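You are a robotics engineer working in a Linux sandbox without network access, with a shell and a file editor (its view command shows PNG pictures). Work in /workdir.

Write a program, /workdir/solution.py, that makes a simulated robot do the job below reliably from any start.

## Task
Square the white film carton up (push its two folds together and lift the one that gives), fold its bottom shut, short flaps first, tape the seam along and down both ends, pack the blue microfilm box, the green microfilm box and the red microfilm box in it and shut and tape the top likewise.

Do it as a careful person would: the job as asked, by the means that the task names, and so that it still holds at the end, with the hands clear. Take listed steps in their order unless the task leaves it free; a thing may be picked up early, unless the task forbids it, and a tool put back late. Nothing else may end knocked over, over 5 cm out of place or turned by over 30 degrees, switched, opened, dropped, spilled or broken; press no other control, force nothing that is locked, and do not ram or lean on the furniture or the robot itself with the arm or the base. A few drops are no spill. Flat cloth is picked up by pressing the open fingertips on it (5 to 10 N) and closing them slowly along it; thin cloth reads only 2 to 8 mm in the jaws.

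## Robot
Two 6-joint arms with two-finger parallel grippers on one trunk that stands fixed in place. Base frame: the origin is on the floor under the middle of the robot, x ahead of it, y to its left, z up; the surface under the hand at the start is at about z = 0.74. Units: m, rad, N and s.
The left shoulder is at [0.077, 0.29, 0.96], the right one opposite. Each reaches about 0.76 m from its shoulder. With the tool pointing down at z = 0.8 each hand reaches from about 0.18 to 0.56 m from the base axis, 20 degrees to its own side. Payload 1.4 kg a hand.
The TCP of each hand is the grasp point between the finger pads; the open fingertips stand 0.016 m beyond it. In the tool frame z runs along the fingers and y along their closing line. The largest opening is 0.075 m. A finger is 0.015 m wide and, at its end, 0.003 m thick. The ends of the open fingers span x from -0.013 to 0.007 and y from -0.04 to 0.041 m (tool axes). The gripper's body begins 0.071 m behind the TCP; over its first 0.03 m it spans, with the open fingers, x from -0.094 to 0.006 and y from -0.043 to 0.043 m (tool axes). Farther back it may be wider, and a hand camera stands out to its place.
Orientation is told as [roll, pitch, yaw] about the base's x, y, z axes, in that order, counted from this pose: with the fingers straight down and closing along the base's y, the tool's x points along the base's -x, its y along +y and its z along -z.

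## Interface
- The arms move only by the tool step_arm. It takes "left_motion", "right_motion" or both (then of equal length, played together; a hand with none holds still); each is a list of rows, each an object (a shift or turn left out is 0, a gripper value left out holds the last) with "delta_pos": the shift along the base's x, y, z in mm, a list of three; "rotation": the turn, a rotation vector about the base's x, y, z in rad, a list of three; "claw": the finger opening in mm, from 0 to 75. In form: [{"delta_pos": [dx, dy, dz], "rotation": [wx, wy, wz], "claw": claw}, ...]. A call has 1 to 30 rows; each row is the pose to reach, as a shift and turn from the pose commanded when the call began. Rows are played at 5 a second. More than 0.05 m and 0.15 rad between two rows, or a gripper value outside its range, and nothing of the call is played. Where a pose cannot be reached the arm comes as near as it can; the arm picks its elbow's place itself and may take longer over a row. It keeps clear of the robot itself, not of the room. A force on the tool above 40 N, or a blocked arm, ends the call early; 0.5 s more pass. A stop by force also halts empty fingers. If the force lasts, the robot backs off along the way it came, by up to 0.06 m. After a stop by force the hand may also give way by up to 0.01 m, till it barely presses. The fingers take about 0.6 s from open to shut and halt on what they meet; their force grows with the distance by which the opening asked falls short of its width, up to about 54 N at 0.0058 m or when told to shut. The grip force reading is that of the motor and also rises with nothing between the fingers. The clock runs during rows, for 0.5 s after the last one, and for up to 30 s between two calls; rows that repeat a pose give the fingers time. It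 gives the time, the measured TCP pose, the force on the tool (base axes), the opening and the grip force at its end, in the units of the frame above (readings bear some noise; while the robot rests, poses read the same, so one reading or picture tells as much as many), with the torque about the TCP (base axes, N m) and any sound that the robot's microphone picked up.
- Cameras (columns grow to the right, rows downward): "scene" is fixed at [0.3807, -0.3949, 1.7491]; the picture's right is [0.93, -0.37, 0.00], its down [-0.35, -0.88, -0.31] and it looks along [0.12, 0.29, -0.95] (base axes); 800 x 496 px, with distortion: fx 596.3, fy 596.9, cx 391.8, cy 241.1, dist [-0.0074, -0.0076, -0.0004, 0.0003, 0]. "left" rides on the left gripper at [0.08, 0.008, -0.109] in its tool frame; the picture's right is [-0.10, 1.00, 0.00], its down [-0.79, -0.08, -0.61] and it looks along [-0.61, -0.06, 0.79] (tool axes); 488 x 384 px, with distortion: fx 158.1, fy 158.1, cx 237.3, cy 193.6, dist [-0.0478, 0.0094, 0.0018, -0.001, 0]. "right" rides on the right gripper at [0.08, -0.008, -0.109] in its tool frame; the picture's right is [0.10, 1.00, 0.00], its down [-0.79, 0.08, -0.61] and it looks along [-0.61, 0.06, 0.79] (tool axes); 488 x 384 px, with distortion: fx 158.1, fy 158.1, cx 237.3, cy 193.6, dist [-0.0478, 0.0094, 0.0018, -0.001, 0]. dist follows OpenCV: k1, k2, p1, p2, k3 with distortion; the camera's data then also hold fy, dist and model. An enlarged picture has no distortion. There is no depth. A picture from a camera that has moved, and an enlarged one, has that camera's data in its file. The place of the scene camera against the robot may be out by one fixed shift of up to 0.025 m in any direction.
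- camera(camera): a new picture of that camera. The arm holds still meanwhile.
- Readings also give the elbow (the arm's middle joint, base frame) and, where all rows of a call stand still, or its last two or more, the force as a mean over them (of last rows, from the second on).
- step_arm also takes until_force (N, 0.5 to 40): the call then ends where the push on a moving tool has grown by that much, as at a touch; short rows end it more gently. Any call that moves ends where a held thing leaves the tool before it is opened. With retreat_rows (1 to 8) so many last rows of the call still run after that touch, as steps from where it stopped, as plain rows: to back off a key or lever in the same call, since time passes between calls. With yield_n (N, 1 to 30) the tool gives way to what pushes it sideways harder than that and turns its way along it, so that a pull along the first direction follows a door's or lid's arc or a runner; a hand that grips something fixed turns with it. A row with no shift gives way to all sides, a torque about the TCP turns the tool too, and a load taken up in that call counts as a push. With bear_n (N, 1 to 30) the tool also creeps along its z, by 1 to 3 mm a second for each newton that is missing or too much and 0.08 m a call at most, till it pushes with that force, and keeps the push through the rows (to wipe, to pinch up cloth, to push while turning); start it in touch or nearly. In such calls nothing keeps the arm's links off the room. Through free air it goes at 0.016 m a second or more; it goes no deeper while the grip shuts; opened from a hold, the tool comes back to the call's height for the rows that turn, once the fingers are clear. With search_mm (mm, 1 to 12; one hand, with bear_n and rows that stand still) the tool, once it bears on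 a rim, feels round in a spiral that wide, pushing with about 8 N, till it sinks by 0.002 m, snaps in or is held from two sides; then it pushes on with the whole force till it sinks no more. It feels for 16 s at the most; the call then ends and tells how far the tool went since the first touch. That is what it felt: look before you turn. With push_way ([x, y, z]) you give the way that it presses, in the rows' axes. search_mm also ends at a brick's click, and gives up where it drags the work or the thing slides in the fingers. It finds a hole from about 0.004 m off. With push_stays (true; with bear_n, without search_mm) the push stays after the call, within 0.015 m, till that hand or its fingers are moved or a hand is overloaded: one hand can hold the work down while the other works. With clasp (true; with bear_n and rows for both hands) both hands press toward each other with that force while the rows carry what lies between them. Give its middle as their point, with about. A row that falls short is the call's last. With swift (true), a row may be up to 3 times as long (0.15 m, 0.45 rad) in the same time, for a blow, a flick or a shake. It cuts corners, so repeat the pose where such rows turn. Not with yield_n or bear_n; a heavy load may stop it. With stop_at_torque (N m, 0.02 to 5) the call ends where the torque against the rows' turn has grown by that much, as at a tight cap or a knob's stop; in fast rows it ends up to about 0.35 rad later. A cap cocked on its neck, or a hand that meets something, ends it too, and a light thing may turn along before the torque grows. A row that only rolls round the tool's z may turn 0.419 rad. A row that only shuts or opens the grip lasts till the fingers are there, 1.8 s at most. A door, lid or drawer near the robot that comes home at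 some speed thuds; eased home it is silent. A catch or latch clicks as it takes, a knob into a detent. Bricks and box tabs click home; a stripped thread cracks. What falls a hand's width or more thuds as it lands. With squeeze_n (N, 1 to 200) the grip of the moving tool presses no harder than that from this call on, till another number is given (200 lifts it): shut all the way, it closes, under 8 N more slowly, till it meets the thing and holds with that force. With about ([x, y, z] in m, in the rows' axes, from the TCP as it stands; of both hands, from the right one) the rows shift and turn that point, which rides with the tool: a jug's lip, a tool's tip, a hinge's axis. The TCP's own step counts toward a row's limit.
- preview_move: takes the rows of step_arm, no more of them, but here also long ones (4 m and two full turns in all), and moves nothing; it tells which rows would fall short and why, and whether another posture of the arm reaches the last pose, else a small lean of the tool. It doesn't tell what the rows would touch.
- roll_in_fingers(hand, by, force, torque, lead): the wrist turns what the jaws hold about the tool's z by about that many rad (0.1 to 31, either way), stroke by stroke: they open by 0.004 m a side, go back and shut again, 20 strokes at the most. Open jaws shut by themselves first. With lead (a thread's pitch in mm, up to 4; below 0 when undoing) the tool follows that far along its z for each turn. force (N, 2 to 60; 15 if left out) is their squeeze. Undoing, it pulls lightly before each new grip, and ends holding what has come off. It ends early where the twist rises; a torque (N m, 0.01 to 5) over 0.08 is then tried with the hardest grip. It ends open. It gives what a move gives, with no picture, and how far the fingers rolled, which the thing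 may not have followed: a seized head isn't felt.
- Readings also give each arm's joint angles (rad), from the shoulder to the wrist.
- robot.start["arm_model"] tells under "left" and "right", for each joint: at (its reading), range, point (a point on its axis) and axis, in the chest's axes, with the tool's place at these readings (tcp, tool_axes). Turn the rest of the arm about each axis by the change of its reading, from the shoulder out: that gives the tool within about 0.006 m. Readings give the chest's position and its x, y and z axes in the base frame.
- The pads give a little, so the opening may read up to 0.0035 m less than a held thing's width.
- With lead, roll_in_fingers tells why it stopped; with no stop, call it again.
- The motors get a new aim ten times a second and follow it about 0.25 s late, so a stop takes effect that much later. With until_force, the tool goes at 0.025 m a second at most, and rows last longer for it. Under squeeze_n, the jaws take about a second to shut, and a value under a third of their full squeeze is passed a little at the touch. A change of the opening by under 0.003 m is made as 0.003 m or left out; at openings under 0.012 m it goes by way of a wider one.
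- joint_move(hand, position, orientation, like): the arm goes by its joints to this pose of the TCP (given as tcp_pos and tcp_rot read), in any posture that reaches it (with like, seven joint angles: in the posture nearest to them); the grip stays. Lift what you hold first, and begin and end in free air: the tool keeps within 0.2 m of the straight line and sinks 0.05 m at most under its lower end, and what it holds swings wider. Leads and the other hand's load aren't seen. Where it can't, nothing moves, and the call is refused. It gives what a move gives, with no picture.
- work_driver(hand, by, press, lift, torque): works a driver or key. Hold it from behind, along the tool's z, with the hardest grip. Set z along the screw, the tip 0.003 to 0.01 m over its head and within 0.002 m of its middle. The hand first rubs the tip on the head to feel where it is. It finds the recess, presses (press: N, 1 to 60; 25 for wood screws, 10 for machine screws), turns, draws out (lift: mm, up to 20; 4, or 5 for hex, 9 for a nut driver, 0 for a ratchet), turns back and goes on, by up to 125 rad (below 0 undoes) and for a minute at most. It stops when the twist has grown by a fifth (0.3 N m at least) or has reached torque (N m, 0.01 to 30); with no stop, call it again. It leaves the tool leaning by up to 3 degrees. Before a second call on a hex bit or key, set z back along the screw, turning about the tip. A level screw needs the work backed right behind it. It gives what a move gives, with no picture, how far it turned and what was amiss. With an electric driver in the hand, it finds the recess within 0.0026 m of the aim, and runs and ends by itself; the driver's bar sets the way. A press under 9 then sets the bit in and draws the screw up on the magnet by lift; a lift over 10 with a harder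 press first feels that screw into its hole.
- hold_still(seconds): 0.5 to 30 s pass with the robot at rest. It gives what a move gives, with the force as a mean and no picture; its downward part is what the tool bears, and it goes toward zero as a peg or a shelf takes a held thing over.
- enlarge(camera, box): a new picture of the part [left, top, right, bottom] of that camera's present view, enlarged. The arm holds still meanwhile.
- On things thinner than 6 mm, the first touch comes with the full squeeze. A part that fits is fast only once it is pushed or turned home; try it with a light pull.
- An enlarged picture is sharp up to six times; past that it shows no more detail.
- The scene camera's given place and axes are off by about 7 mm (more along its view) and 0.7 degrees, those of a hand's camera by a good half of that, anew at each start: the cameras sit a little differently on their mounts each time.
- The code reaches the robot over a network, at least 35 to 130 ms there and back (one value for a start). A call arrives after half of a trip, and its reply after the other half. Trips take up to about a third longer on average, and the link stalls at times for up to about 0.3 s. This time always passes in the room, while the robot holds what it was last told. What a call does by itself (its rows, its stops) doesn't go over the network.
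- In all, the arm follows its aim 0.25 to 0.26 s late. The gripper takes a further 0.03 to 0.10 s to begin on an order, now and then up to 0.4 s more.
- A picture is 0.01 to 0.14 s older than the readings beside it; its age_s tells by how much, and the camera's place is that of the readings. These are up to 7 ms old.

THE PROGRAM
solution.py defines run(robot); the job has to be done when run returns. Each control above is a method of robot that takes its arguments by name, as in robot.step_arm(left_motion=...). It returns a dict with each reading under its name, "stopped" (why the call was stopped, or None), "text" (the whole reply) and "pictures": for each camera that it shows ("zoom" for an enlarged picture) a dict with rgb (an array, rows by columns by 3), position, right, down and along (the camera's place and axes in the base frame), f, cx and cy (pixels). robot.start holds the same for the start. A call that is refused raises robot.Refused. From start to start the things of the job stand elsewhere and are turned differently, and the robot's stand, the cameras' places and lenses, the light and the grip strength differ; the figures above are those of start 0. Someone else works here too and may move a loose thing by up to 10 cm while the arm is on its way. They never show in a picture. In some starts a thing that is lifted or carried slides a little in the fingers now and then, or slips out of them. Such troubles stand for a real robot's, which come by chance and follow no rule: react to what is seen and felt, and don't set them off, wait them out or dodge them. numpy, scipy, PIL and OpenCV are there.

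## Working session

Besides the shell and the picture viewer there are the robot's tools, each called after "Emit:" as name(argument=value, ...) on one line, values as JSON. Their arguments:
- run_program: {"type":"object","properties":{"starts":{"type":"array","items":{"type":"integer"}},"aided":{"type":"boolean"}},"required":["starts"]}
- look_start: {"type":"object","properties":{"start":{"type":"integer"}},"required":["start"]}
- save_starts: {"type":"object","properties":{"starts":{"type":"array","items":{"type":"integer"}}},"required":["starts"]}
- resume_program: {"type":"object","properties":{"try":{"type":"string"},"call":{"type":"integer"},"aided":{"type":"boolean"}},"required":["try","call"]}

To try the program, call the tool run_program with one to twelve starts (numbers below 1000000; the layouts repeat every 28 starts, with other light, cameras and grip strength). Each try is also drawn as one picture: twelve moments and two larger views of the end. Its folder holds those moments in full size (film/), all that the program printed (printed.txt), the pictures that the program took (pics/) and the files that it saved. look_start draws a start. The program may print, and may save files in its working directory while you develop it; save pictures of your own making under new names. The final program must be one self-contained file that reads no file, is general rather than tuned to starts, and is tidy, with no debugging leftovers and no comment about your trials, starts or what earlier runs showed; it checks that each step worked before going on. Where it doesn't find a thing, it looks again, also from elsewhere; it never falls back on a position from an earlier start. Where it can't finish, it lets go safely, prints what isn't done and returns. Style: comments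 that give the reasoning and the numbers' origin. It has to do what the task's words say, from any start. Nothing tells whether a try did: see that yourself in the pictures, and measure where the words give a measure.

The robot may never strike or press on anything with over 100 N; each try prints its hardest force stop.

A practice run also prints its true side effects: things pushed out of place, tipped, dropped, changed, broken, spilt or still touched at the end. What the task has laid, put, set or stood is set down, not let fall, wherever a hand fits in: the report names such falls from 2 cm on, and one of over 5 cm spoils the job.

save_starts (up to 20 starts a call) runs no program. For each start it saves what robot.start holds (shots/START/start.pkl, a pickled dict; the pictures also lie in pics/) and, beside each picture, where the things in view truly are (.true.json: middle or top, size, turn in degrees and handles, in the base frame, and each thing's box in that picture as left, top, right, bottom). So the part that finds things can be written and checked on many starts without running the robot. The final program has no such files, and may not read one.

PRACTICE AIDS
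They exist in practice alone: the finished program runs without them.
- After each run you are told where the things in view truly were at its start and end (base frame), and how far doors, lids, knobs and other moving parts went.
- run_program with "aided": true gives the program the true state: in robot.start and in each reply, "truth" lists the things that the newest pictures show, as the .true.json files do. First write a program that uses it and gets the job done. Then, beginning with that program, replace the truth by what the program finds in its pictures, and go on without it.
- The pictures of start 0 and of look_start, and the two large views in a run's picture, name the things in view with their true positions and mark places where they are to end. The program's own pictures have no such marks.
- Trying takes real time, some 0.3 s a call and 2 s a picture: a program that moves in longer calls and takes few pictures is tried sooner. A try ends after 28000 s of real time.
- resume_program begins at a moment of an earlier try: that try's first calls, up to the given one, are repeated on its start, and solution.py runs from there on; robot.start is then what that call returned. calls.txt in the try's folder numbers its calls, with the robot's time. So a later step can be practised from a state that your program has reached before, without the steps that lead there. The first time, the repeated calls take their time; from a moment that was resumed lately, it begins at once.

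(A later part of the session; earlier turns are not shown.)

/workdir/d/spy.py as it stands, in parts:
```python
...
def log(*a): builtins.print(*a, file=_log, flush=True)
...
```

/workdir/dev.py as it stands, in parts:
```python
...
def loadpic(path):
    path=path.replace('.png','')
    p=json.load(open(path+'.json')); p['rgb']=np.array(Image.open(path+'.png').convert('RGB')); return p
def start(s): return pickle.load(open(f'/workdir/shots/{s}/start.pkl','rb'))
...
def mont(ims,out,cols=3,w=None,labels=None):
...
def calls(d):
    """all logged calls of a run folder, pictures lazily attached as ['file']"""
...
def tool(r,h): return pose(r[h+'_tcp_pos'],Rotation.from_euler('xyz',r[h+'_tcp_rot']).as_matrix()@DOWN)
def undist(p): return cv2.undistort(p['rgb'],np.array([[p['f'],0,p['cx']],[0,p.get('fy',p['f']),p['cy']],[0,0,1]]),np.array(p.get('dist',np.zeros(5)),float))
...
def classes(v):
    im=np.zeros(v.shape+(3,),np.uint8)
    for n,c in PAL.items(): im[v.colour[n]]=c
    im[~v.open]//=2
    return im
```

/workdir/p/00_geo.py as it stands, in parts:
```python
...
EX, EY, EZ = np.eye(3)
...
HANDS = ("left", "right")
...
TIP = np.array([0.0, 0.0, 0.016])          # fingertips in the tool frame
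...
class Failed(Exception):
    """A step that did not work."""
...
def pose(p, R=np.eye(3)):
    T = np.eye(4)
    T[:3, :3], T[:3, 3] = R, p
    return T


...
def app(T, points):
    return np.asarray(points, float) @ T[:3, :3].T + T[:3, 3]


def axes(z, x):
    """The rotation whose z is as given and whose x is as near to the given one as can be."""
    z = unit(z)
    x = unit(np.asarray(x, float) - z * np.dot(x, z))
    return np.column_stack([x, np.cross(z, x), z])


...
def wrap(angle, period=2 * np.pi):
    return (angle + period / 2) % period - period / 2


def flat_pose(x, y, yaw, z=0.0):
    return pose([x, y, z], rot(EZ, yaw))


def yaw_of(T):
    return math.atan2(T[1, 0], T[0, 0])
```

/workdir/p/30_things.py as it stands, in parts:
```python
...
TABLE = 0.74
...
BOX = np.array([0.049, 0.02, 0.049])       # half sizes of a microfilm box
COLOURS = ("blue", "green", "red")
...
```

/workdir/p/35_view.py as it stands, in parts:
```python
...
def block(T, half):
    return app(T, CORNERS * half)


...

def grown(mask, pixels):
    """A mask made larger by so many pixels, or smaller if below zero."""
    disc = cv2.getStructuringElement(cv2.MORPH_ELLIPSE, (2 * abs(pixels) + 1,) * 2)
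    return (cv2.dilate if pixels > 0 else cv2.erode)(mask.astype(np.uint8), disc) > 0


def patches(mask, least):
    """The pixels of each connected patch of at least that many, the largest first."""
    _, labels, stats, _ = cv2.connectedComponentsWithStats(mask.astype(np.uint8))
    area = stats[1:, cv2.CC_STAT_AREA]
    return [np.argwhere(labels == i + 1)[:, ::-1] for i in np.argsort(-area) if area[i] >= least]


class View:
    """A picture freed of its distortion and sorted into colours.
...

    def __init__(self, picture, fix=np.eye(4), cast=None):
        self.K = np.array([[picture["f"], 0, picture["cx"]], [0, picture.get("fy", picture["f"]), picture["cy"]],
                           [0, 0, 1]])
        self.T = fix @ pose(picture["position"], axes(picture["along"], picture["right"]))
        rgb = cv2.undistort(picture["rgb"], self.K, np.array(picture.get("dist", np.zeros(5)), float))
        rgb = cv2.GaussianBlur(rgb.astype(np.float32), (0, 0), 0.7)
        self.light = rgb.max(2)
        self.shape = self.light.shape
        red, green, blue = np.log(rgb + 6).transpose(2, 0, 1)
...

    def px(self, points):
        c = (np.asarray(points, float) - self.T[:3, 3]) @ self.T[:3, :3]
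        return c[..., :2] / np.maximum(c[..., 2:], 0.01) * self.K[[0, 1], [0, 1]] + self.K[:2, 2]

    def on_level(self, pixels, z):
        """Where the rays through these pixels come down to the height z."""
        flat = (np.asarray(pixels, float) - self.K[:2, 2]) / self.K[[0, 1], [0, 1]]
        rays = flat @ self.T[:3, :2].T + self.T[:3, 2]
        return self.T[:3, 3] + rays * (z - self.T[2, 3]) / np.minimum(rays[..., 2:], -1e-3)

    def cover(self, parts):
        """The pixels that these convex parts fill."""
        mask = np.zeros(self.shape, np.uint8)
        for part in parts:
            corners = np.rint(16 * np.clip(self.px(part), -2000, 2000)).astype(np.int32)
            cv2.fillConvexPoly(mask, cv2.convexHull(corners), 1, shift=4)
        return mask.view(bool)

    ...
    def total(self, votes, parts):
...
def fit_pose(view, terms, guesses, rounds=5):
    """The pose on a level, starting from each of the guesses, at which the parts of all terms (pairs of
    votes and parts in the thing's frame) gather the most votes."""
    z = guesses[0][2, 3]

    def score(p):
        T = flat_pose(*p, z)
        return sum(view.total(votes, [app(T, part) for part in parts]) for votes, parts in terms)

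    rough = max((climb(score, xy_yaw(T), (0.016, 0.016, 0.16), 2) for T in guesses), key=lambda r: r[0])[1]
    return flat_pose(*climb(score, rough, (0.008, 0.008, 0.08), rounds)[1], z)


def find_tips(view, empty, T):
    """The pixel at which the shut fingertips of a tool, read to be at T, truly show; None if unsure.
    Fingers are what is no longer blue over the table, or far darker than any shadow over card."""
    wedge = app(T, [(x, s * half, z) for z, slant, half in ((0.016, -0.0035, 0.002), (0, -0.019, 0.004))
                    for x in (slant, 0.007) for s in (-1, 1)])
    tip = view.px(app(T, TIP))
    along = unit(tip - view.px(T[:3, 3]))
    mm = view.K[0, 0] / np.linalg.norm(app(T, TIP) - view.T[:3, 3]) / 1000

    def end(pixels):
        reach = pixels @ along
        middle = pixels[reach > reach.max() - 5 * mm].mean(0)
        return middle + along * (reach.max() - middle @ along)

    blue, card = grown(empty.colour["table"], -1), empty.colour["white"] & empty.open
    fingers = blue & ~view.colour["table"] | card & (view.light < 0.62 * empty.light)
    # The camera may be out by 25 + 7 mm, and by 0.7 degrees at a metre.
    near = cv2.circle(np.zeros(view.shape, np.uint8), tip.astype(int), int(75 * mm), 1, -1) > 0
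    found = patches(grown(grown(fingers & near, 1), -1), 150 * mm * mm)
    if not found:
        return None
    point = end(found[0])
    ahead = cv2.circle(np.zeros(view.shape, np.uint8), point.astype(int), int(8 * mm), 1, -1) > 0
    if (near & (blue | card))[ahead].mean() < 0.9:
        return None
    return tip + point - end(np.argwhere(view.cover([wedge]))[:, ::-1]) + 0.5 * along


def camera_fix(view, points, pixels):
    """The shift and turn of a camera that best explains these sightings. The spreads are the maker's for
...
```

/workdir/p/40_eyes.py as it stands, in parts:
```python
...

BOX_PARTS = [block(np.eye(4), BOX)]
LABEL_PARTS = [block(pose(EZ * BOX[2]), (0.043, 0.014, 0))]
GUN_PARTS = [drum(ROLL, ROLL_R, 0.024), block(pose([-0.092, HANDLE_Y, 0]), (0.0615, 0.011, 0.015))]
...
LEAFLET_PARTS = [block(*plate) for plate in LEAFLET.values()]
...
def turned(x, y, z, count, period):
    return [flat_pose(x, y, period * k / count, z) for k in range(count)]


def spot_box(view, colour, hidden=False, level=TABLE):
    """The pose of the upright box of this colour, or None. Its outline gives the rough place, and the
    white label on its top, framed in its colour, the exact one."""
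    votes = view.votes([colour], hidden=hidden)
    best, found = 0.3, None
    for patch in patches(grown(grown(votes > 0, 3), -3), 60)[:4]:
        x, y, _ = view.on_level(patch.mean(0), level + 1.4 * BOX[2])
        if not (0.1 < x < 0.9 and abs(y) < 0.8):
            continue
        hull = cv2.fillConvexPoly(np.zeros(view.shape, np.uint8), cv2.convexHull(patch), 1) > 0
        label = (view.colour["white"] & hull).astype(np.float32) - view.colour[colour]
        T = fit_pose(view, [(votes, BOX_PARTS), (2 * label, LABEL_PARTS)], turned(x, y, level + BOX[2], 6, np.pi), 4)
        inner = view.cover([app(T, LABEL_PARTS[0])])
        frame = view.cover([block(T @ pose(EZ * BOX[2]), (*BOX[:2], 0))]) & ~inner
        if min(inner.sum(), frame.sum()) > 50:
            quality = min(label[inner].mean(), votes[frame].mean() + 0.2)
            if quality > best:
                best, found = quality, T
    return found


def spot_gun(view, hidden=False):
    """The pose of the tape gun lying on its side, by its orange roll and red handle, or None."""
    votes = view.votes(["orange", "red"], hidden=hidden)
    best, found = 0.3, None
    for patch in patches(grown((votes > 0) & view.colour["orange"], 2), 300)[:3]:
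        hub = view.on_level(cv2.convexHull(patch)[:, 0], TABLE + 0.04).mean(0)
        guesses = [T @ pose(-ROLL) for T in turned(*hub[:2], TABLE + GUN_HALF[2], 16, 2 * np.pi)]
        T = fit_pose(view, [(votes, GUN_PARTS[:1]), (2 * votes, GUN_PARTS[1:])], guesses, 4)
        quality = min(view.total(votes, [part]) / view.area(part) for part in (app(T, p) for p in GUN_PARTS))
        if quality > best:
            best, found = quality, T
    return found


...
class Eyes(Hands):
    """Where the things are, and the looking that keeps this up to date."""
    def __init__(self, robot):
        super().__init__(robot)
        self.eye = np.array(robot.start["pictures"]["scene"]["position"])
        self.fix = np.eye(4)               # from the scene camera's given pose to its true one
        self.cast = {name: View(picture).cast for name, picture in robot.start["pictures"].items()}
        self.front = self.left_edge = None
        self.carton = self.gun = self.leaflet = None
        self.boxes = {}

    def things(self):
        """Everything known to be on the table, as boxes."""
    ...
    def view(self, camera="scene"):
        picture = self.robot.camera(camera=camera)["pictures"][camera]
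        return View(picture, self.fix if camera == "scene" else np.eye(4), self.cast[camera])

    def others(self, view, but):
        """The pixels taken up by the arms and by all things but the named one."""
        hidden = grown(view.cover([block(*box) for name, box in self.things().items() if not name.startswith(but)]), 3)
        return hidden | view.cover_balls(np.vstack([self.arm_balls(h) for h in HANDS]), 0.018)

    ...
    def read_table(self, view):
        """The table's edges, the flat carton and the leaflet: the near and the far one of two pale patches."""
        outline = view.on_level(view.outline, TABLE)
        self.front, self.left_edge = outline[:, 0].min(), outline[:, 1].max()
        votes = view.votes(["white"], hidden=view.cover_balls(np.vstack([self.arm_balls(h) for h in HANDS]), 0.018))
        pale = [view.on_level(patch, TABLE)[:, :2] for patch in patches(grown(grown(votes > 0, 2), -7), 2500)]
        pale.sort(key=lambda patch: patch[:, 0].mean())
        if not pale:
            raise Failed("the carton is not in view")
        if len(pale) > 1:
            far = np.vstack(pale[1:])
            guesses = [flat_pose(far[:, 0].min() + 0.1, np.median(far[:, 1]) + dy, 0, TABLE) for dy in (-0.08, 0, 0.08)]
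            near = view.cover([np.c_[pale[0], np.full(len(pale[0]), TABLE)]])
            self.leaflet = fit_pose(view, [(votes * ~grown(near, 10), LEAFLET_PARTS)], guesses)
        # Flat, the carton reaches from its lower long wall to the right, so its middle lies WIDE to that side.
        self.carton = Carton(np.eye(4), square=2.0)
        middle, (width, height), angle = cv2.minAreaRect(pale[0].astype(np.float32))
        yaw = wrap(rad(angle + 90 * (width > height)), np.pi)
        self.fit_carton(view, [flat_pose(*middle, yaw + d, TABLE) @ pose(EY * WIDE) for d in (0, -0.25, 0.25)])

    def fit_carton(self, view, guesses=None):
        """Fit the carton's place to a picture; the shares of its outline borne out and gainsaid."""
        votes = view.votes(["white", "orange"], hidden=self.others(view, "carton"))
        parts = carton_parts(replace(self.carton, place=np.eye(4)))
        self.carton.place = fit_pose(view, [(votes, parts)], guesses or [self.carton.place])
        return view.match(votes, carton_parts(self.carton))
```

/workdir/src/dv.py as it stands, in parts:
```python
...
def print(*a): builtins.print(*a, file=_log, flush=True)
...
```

View /workdir/v/b.jpg

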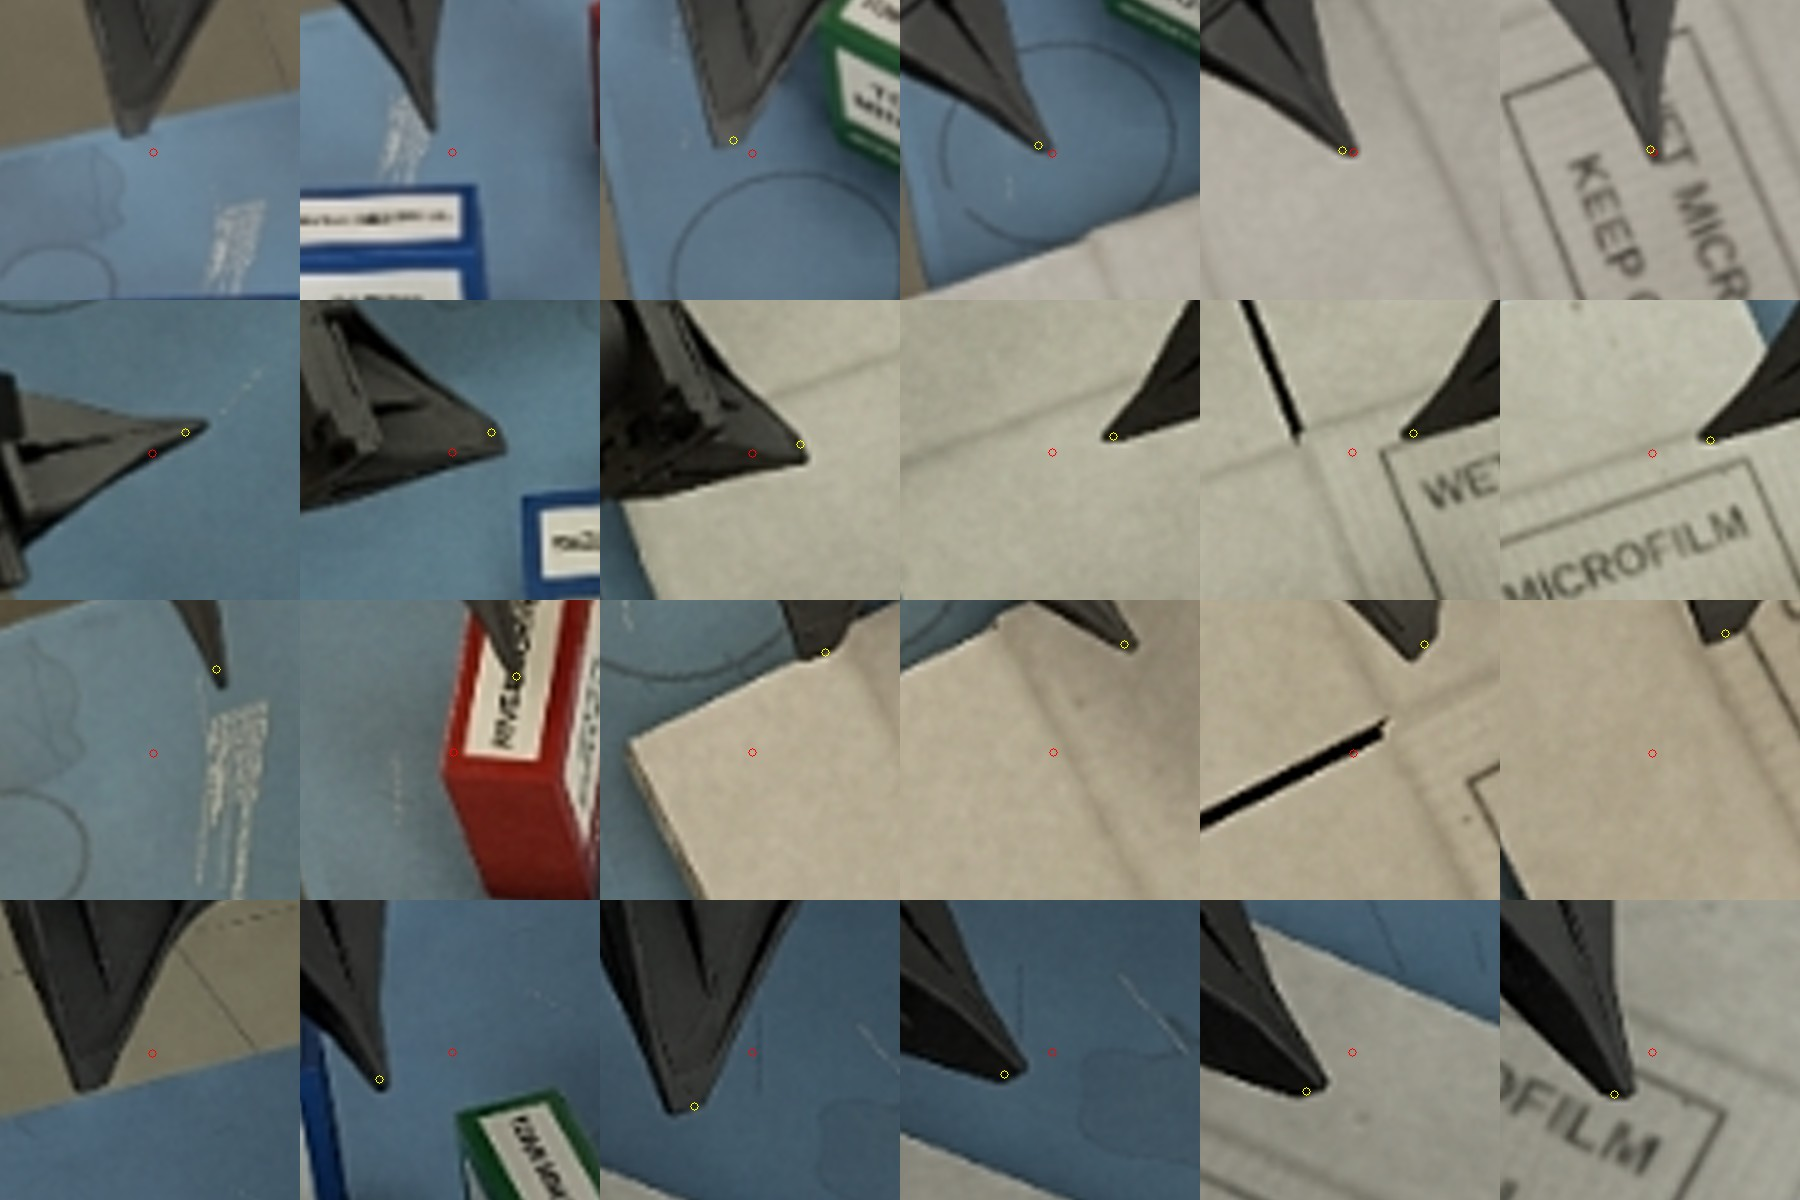

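```bash
cd /workdir; python3 - <<'E'
s=open('p/35_view.py').read()
a=s.index('    def __init__(self, picture'); b=s.index('    def px(self')
s=s[:a]+'''    def __init__(self, picture, fix, bare):
        """bare(view) gives pixels that should mostly show the bare table."""
        self.K = np.array([[picture["f"], 0, picture["cx"]], [0, picture.get("fy", picture["f"]), picture["cy"]],
                           [0, 0, 1]])
        self.T = fix @ pose(picture["position"], axes(picture["along"], picture["right"]))
        rgb = cv2.undistort(picture["rgb"], self.K, np.array(picture.get("dist", np.zeros(5)), float))
        rgb = cv2.GaussianBlur(rgb.astype(np.float32), (0, 0), 0.7)
        self.light = rgb.max(2)
        self.shape = self.light.shape
        self.x, self.y, _ = self.on_level(np.dstack(np.indices(self.shape)[::-1]), TABLE).transpose(2, 0, 1)
        red, green, blue = np.log(rgb + 6).transpose(2, 0, 1)
        values = np.dstack([blue - red, green - (red + blue) / 2, self.light])
        sample = values[bare(self) & (self.light > 50)]
        if len(sample) < 300:
            raise Failed("the table is not in view")
        sample = sample[np.abs(sample[:, 0] - np.percentile(sample[:, 0], 75)) < 0.2]      # the bluer part
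        u, v, light = (values - np.median(sample, 0) * [1, 1, 0]).transpose(2, 0, 1)
        light /= np.median(sample[:, 2])
        lit, plain = light > 0.22, np.abs(v) < 0.14
        self.blueness = u
        self.colour = {"table": lit & plain & (u > -0.23) & (u < 0.3),
                       "white": (light > 0.42) & plain & (u < -0.23) & (u > -0.9),
                       "blue": lit & plain & (u > 0.36),
                       "green": lit & (v > 0.24) & (u > -0.8),
                       "red": lit & (v < -0.22) & (u < -0.7),
                       "orange": lit & (v > -0.2) & (u < -1.0)}
        # The floor is as pale as card and the furniture as brown as tape, so only the table's outline counts.
        near = (self.x > 0.1) & (self.x < 1.2) & (np.abs(self.y) < 1.1)
        found = patches(grown(self.colour["table"] & near, -2), 100)
        if not found:
            raise Failed("the table is not in view")
        self.outline = cv2.convexHull(np.vstack([p for p in found if len(p) > len(found[0]) / 30]))[:, 0]
        self.open = self.fill(self.outline)

    def fill(self, pixels):
        return cv2.fillConvexPoly(np.zeros(self.shape, np.uint8), cv2.convexHull(pixels), 1) > 0

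'''+s[b:]
s=s.replace("fingers = blue & ~view.colour[\"table\"] | card","fingers = blue & (view.blueness < empty.blueness - 0.12) | card")
s=s.replace('''    z = guesses[0][2, 3]

    def score(p):
        T = flat_pose(*p, z)
        return sum(view.total(votes, [app(T, part) for part in parts]) for votes, parts in terms)
''','''    z = guesses[0][2, 3]

    def score(p):
        T = flat_pose(*p, z)
        return sum(view.total(votes, parts(T)) for votes, parts in terms)
''').replace("votes and parts in the thing's frame)","votes and a function giving the parts for a pose)")
s=s.replace('''def grown(''','''def placed(parts):
    return lambda T: [app(T, part) for part in parts]


def grown(''')
open('p/35_view.py','w').write(s)
s=open('p/40_eyes.py').read()
a=s.index('def spot_box'); b=s.index('def spot_gun')
s=s[:a]+'''def spot_box(view, colour, hidden=False, level=TABLE):
    """The pose of the upright box of this colour, or None. It has a white label on its top and on each
    large face. Glare can take the colour out of the top, so the labels count most."""
    def labels(T):
        facing = np.sign(np.dot(view.T[:3, 3] - T[:3, 3], T[:3, 1]))
        return [app(T, LABEL), block(T @ pose([0, facing * BOX[1], 0.008]), (0.041, 0, 0.026))]

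    own = view.colour[colour] & np.logical_not(hidden)
    body = 1.5 * own - 0.5 * view.colour["table"] - 0.3 * view.colour["white"]
    label = np.where(view.colour["white"], 1.5, -1.0) - body
    terms = [(body.astype(np.float32), placed([block(np.eye(4), BOX)])), (label.astype(np.float32), labels)]
    best, found = 0.25, None
    for patch in patches(grown(grown(own, 4), -4), 40)[:3]:
        spots = [view.on_level(patch.mean(0), level + height)[:2] for height in (BOX[2], 2 * BOX[2])]
        if not (0.1 < spots[0][0] < 0.9 and abs(spots[0][1]) < 0.8):
            continue
        T = fit_pose(view, terms, [T for spot in spots for T in turned(*spot, level + BOX[2], 6, np.pi)], 4)
        top, whole = view.cover([app(T, LABEL)]), view.cover([block(T, BOX)])
        if top.sum() > 50 and grown(whole, 3)[patch[:, 1], patch[:, 0]].mean() > 0.7:
            quality = view.colour["white"][top].mean() - view.colour["white"][grown(top, 3) & ~grown(top, 1)].mean()
            quality *= min(1.0, own[whole].mean() / 0.15)
            if quality > best:
                best, found = quality, T
    return found


'''+s[b:]
s=s.replace('''BOX_PARTS = [block(np.eye(4), BOX)]
LABEL_PARTS = [block(pose(EZ * BOX[2]), (0.043, 0.014, 0))]''','''LABEL = block(pose(EZ * BOX[2]), (0.043, 0.014, 0))''')
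s=s.replace("[(votes, GUN_PARTS[:1]), (2 * votes, GUN_PARTS[1:])]","[(votes, placed(GUN_PARTS[:1])), (2 * votes, placed(GUN_PARTS[1:]))]")
s=s.replace("grown(near, 10), LEAFLET_PARTS)]","grown(near, 10), placed(LEAFLET_PARTS))]").replace("[(votes, parts)], guesses or","[(votes, placed(parts))], guesses or")
s=s.replace('''        self.cast = {name: View(picture).cast for name, picture in robot.start["pictures"].items()}
        self.front = self.left_edge = None
''','''        self.front = self.left_edge = 0.38     # till measured: what the table covers in any case
''')
s=s.replace('''        return View(picture, self.fix if camera == "scene" else np.eye(4), self.cast[camera])
''','''        return View(picture, self.fix if camera == "scene" else np.eye(4), self.bare)

    def bare(self, view):
        on_table = (view.x > self.front + 0.02) & (view.x < 0.85) & (view.y < self.left_edge - 0.02) & (view.y > -0.7)
        return on_table & ~view.cover([block(*box) for box in self.things().values()])
''')
open('p/40_eyes.py','w').write(s)
E
cat > t1.py <<'E'
exec(open('dev.py').read())
class R: pass
ims=[]
def err(X,n,o=0,per=360):
    if X is None: return '   None  '
    if n not in T: return '?'
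    return '(%d %d %.0f)'%(*((X[:2,3]-T[n]['centre'][:2])*1e3).round(),wrap(np.degrees(yaw_of(X))-T[n]['yaw']-o,per))
for d in sorted(glob.glob('runs/051*')):
    L=[c for c in calls(d) if 'file' in c]; s=int(d.split('start')[1]); r=R(); r.start=start(s); b=Eyes(r); I=np.eye(4)
    C=[x for x in L if x['tag']=='cal']; E=View(loadpic(C[0]['file']),I,b.bare); P=[];U=[]
    for x in C[1:]:
        h=min(HANDS,key=lambda h:x['reply'][h+'_tcp_pos'][2]); T=tool(x['reply'],h); u=find_tips(View(loadpic(x['file']),I,b.bare),E,T)
        if u is not None: P.append(app(T,TIP)); U.append(u)
    b.fix=camera_fix(E,np.array(P),np.array(U))
    c=[c for c in L if c['tag']=='table'][0]; b.reply=c['reply']; T=L[-1]['truth']
    p=loadpic(c['file']); v=View(p,b.fix,b.bare); b.read_table(v)
    o='%2d n%d e%.2f l%.2f C%s L%s'%(s,len(P),b.front,b.left_edge,err(b.carton.place,'carton',90),err(b.leaflet,'leaflet',90))
    for c in COLOURS:
        X=spot_box(v,c); o+=' '+err(X,c+' microfilm box',0,180)
        if X is not None: b.boxes[c]=X
        else:
            u,w=v.px(T[c+' microfilm box']['centre']).astype(int); ims+=[cv2.copyMakeBorder(x,60,60,60,60,0)[w:w+120,u:u+120] for x in (undist(p),classes(v))]
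    X=spot_gun(v,b.others(v,'gun')); o+=' G'+err(X,'red tape gun')
    o+=' | '
    for c in L:
        if c['tag'] in('survey','hover gun'): o+=err(spot_gun(View(loadpic(c['file']),I,b.bare)),'red tape gun')
        elif 'hover' in c['tag']:
            k=c['tag'].split()[1]; p=loadpic(c['file']); w=View(p,I,b.bare); X=spot_box(w,k); o+=' '+k[0]+err(X,k+' microfilm box',0,180)
            if X is None : ims.append(undist(p)); ims.append(classes(w))
    print(o)
if ims: mont(ims,'a.jpg',4,400)
E
python3 t1.py
```

```text
 0 n6 e0.30 l0.45 C(-3 -1 -0) L(1 -2 0) (1 -2 -1) (1 0 0) (1 1 -1) G   None   | (9 -3 0)(7 -7 -0) b(5 -5 4) g(3 -1 6) r(0 -5 4)
 1 n5 e0.35 l0.45 C(-4 -4 -0) L(-2 -4 -0) (-4 -1 -1) (-3 -1 1) (-3 -3 2) G(0 -1 2) | (21 17 6)(7 -15 2) b(6 -3 4) g(-3 1 2)
10 n5 e0.30 l0.44 C(-7 0 -0) L(-7 -4 -1)    None   (-5 -2 1) (-2 -5 -2) G   None   | (12 -5 3) b   None   g   None   r(5 0 -0)
12 n6 e0.20 l0.39 C(0 -1 -1) L(0 -3 -1) (-1 -2 -0) (-3 -4 -1) (173 -658 1) G   None   | (4 -15 0)(6 -12 0) b(0 -6 2) g(1 4 2) r(5 -2 2)
17 n5 e0.25 l0.54 C(4 1 -1) L(8 0 0) (3 -2 1)    None   (2 0 0) G   None   | (1 19 2)(-4 5 2) b(-3 2 2) g   None   r(-1 0 2)
19 n4 e0.30 l0.40 C(-1 -2 -1) L? (-4 -1 1) (-3 -1 -2) (-3 2 -1) G   None   | (2 -10 0)(14 -10 -4) b(4 0 0) g(-2 -11 -12) r(-2 2 0)
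21 n5 e0.20 l0.39 C(1 6 -1) L(-4 4 -0) (-2 1 1) (-1 -3 -0) (-3 0 -0) G(-1 19 0) | (-6 -1 3)(-4 -8 2) b(4 -3 -0) g(3 -3 1) r   None  
23 n6 e0.30 l0.54 C(4 2 -0) L(8 6 1)    None   (0 5 3) (5 9 -0) G(13 4 1) | (-13 7 2)(-3 10 6) b(1 1 1) g(-2 1 1) r(1 -2 -3)
25 n6 e0.30 l0.44 C(-5 3 -0) L(-2 -4 -0) (-2 1 -0) (-2 -3 -1) (-5 -2 -1) G   None   | (10 -9 1)(4 5 6) b   None   g(-2 -5 -0)
 3 n5 e0.19 l0.49 C(-6 -4 -1) L(-6 -11 -1) (-2 -3 -3)    None   (-4 -9 1) G   None   | (18 -9 -1)(9 -8 -3) b(3 -5 1) g   None   r(5 -1 2)
```

```bash
cd /workdir && ls . p d runs | head -120 && wc -l p/*.py d/*.py && cat p/00_geo.py p/30_things.py
```

```text
.:
__pycache__
d
dev.py
lg.sh
mk.py
old
p
pics
runs
sh.py
shots
solution.py
src
start0
t1.py
t2.py
t3.py
t9.py
v

d:
c1.py
spy.py

p:
00_geo.py
10_arm.py
20_hands.py
30_things.py
35_view.py
40_eyes.py

runs:
003_start2
004_start2
005_start5
006_start6
007_start6
008_start6
009_start6
010_start6
011_start6
012_start6
013_start6
014_start6
015_start6
016_start6
017_start6
018_start6
019_start6
020_start6
021_start6
022_start1
022_start27
023_start27
024_start27
025_start27
026_start27
027_start27
028_start27
029_start27
030_start27
031_start27
032_start27
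033_start27
034_start27
035_start27
036_start27
037_start27
038_start27
039_start27
040_start27
041_start27
042_start27
043_start27
044_start27
045_start27
046_start27
047_start27
048_start27
049_start27
050_start22
050_start3
051_start0
051_start1
051_start10
051_start12
051_start17
051_start19
051_start21
051_start23
051_start25
051_start3
   97 p/00_geo.py
  160 p/10_arm.py
  133 p/20_hands.py
  142 p/30_things.py
  217 p/35_view.py
  183 p/40_eyes.py
   18 d/c1.py
   31 d/spy.py
  981 total
import math
import re
from dataclasses import dataclass, replace
import cv2
import numpy as np
from scipy.optimize import least_squares
from scipy.spatial.transform import Rotation

EX, EY, EZ = np.eye(3)
DOWN = np.diag([-1.0, 1.0, -1.0])          # tool axes at roll = pitch = yaw = 0
HANDS = ("left", "right")
SIDE = {"left": 1.0, "right": -1.0}        # sign of y on each hand's own side
OTHER = {"left": "right", "right": "left"}
TIP = np.array([0.0, 0.0, 0.016])          # fingertips in the tool frame
rad = np.radians


class Failed(Exception):
    """A step that did not work."""


# ---------------------------------------------------------------- geometry

def unit(v):
    v = np.asarray(v, float)
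    return v / np.linalg.norm(v)


def rot(axis, angle):
    return cv2.Rodrigues(unit(axis) * angle)[0]


def rotvec(R):
    return Rotation.from_matrix(R).as_rotvec()


def pose(p, R=np.eye(3)):
    T = np.eye(4)
    T[:3, :3], T[:3, 3] = R, p
    return T


def inv(T):
    return pose(-T[:3, :3].T @ T[:3, 3], T[:3, :3].T)


def app(T, points):
    return np.asarray(points, float) @ T[:3, :3].T + T[:3, 3]


def axes(z, x):
    """The rotation whose z is as given and whose x is as near to the given one as can be."""
    z = unit(z)
    x = unit(np.asarray(x, float) - z * np.dot(x, z))
    return np.column_stack([x, np.cross(z, x), z])


def tip_pose(p, R, tip=TIP):
    """The tool pose that brings the tool's point `tip` to p."""
    return pose(np.asarray(p, float) - R @ np.asarray(tip, float), R)


def moved(T, shift):
    return pose(T[:3, 3] + shift, T[:3, :3])


def raised(T, height):
    return moved(T, EZ * height)


def backed(T, distance):
    return moved(T, -T[:3, 2] * distance)


def between(A, B, f):
    turn = rotvec(B[:3, :3] @ A[:3, :3].T)
    return pose(A[:3, 3] + f * (B[:3, 3] - A[:3, 3]), cv2.Rodrigues(turn * f)[0] @ A[:3, :3])


def apart(A, B):
    """Distance and angle between two poses."""
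    cosine = (np.trace(A[:3, :3].T @ B[:3, :3]) - 1) / 2
    return np.linalg.norm(A[:3, 3] - B[:3, 3]), math.acos(min(1.0, max(-1.0, cosine)))


def wrap(angle, period=2 * np.pi):
    return (angle + period / 2) % period - period / 2


def flat_pose(x, y, yaw, z=0.0):
    return pose([x, y, z], rot(EZ, yaw))


def yaw_of(T):
    return math.atan2(T[1, 0], T[0, 0])




# ---------------------------------------------------------------- the things of the job
# Sizes are those of the job's own things, measured once from enlarged pictures.

TABLE = 0.74
LONG, WIDE, CARD = 0.12, 0.085, 0.0035     # half length and width between the inner faces; thickness
WALL, END_WALL, FLAP = 0.058, 0.0545, 0.085    # half heights of the long and short walls; flap length
OPEN, SHUT = (0, 0, 0, 0), (90, 90, 90, 90)    # flap angles: near, left, far, right
BOX = np.array([0.049, 0.02, 0.049])       # half sizes of a microfilm box
COLOURS = ("blue", "green", "red")
STRADDLE = 0.038                           # the opening with which one hand holds both long flaps down


@dataclass
class Carton:
    """The carton at a place on the table: x away from the robot, y along its length to the left.
    Lying, the place is under its lower long wall and the upper flaps face the robot."""
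    place: np.ndarray
    standing: bool = False
    square: float = 90.0                   # angle between a long and a short wall; 2 degrees when flat
    upper: tuple = OPEN
    lower: tuple = OPEN

    def middle(self):
        """The frame in the middle of the tube, z toward the upper flaps."""
        if self.standing:
            return self.place @ pose(EZ * (WALL + (FLAP if self.lower == OPEN else CARD)))
        a = rad(self.square)
        return self.place @ pose([0, -WIDE * math.cos(a), WIDE * math.sin(a) + CARD], rot(EY, -np.pi / 2))

    def top(self):
        """The frame in the middle of the opening, at the height of the long flaps' creases."""
        return self.middle() @ pose(EZ * WALL)

    def plates(self):
        """Walls and flaps as boxes: a pose and half sizes each."""
        a, middle, plates = rad(self.square), self.middle(), {}
        across = WIDE * np.array([math.sin(a), -math.cos(a), 0])
        corners = [-across - LONG * EY, -across + LONG * EY, across + LONG * EY, across - LONG * EY]
        for i in range(4):
            p, q = corners[i], corners[(i + 1) % 4]
            along, half, height = unit(q - p), np.linalg.norm(q - p) / 2, (WALL, END_WALL)[i % 2]
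            out = np.cross(EZ, along)
            plates["wall %d" % i] = (middle @ pose((p + q + out * CARD) / 2, axes(out, along)),
                                     [half, height, CARD / 2])
            for end, angles in ((1, self.upper), (-1, self.lower)):
                c, s = math.cos(rad(angles[i])), math.sin(rad(angles[i]))
                way, face = end * EZ * c - out * s, out * c + end * EZ * s
                centre = (p + q + way * FLAP + face * CARD) / 2 + end * EZ * height
                plates["flap %d %d" % (i, end)] = (middle @ pose(centre, axes(face, along)),
                                                   [half, FLAP / 2, CARD / 2])
        return plates


# The tape gun's frame, as it lies: x from the handle to the roller, z up. The tape leaves toward +y.
ROLLER, ROLLER_R = np.array([0.141, -0.05, 0.0]), 0.0125
ROLL, ROLL_R = np.array([0.034, 0.0075, 0.0]), 0.055
HANDLE_Y, GUN_HALF = -0.017, np.array([0.154, 0.063, 0.029])
GUN_WEIGHT, GUN_MIDDLE = 4.3, np.array([0.02, 0.0, 0.0])
GUN_BALLS = np.array([(x, HANDLE_Y, 0, 0.016) for x in np.linspace(-0.14, -0.03, 6)]
                     + [(*(ROLL + 0.03 * rot(EZ, a)[:, 0]), 0.029) for a in np.arange(8) * np.pi / 4]
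                     + [(x, y, z, 0.0125) for x, y in ((0.141, -0.05), (0.137, -0.03), (0.11, -0.028))
                        for z in (-0.016, 0.016)])
BOX_BALLS = np.array([(x, 0, z, 0.02) for x in np.linspace(-0.032, 0.032, 3) for z in np.linspace(-0.029, 0.029, 3)])


def leaning(side, lean, pitch=0.0, turn=0.0):
    """Fingers down and closing along x, the wrist leaning toward the side's end (+1 left) and back toward
    the robot by pitch, all turned about the vertical. The camera is on the left. Angles in degrees."""
    down = [0, -side * math.sin(rad(lean)), -math.cos(rad(lean))]
    return rot(EZ, rad(turn)) @ rot(EY, -rad(pitch)) @ axes(down, EY)


def on_flap(out, crease, angle, r):
    """A point on a flap's outer face, r from its crease, with the flap's direction and outward normal."""
    c, s = math.cos(rad(angle)), math.sin(rad(angle))
    way, face = EZ * c - out * s, out * c + EZ * s
    return crease + way * r + face * CARD, way, face


def creaser(side, angle):
    """Shut fingertips on the middle of a short flap. The left hand has its slanted side toward the flap,
    so it must lean farther to stay clear of it."""
    out = side * EY
    point, _, face = on_flap(out, out * LONG - EZ * CARD, angle, 0.06)
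    lean = np.interp(angle, [0, 105], [58, 34] if side > 0 else [35, 20])
    return tip_pose(point + 0.0015 * face, leaning(side, lean, 15 if side > 0 else 25))


def presser(height):
    """The right gripper with its slanted side level, which is long enough to lie on both short flaps."""
    z = rot(EZ, rad(2)) @ rot(EX, -rad(49.5)) @ EY
    return tip_pose([-0.034, 0.066, height], axes(z, EZ), (-0.006, 0, 0.016))


def far_grip(angle):
    """The left jaws round the left edge of the far flap. They point nearly along its crease, so that
    folding it is mostly a roll of the wrist."""
    point, way, face = on_flap(EX, EX * WIDE, angle, 0.052)
    return pose(point - face * CARD / 2 + EY * 0.103, axes(-way * math.cos(rad(70)) - EY * math.sin(rad(70)), -way))


def anchor(angle, lift=0.0):
    """The right fingertips on the far flap."""
    point, _, face = on_flap(EX, EX * WIDE, angle, 0.045)
    return tip_pose(point + face * lift - EY * 0.06, leaning(-1, 18, 18))


def holder(angle, lift=0.0):
    """The left hand, open by STRADDLE, with its near fingertip on the near flap. When that is shut, the
    other fingertip is on the far flap."""
    point, _, face = on_flap(-EX, -EX * WIDE, angle, WIDE - 0.018)
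    R = leaning(1, 36, np.interp(angle, [0, 90], [15, 0]), 22)
    return tip_pose(point + face * lift + EY * 0.078, R, TIP - np.sign(R[0, 1]) * EY * (STRADDLE / 2 + 0.001))


def steadier(lift=0.0):
    """The shut left fingertips on the lid, turned so that the left arm passes above the right one."""
    return tip_pose([-0.045, 0.065, CARD + lift], leaning(1, 28, 15) @ rot(EZ, -rad(45)))


def clasp(side, pitch, slant=66):
    """A shut hand's tips at the origin, on an end wall. They only bite within 30 degrees of its normal."""
    z = rot(EY, rad(pitch)) @ [math.cos(rad(slant)), -side * math.sin(rad(slant)), 0]
    return tip_pose(np.zeros(3), axes(z, -side * EY), (0.005, 0, 0.016))


def gun_grip(flip, x, lean=0):
    """The tool in the gun's frame, from above on the handle; flip 1 has the camera toward the roller.
    With a lean the wrist stays back toward the handle's end."""
    return backed(pose([x, HANDLE_Y, 0], rot(EY, -rad(lean)) @ axes(-EZ, flip * EX)), -0.008)


def box_grip(flip, x=0.0, lean=0, tilt=0, depth=0.014):
    """The tool in a box's frame (x along it, z up), on its two large faces and depth below its top."""
    return pose([x, 0, BOX[2] - depth], rot(EX, rad(tilt)) @ rot(EY, -rad(lean)) @ axes(-EZ, flip * EX))


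def gun_at(y, z, lean):
    """The gun's pose with its roller over the seam, the handle leaning to the left by lean degrees."""
    return tip_pose([0, y, z], axes(-EX, -rot(EX, -rad(lean)) @ EZ), ROLLER)
```

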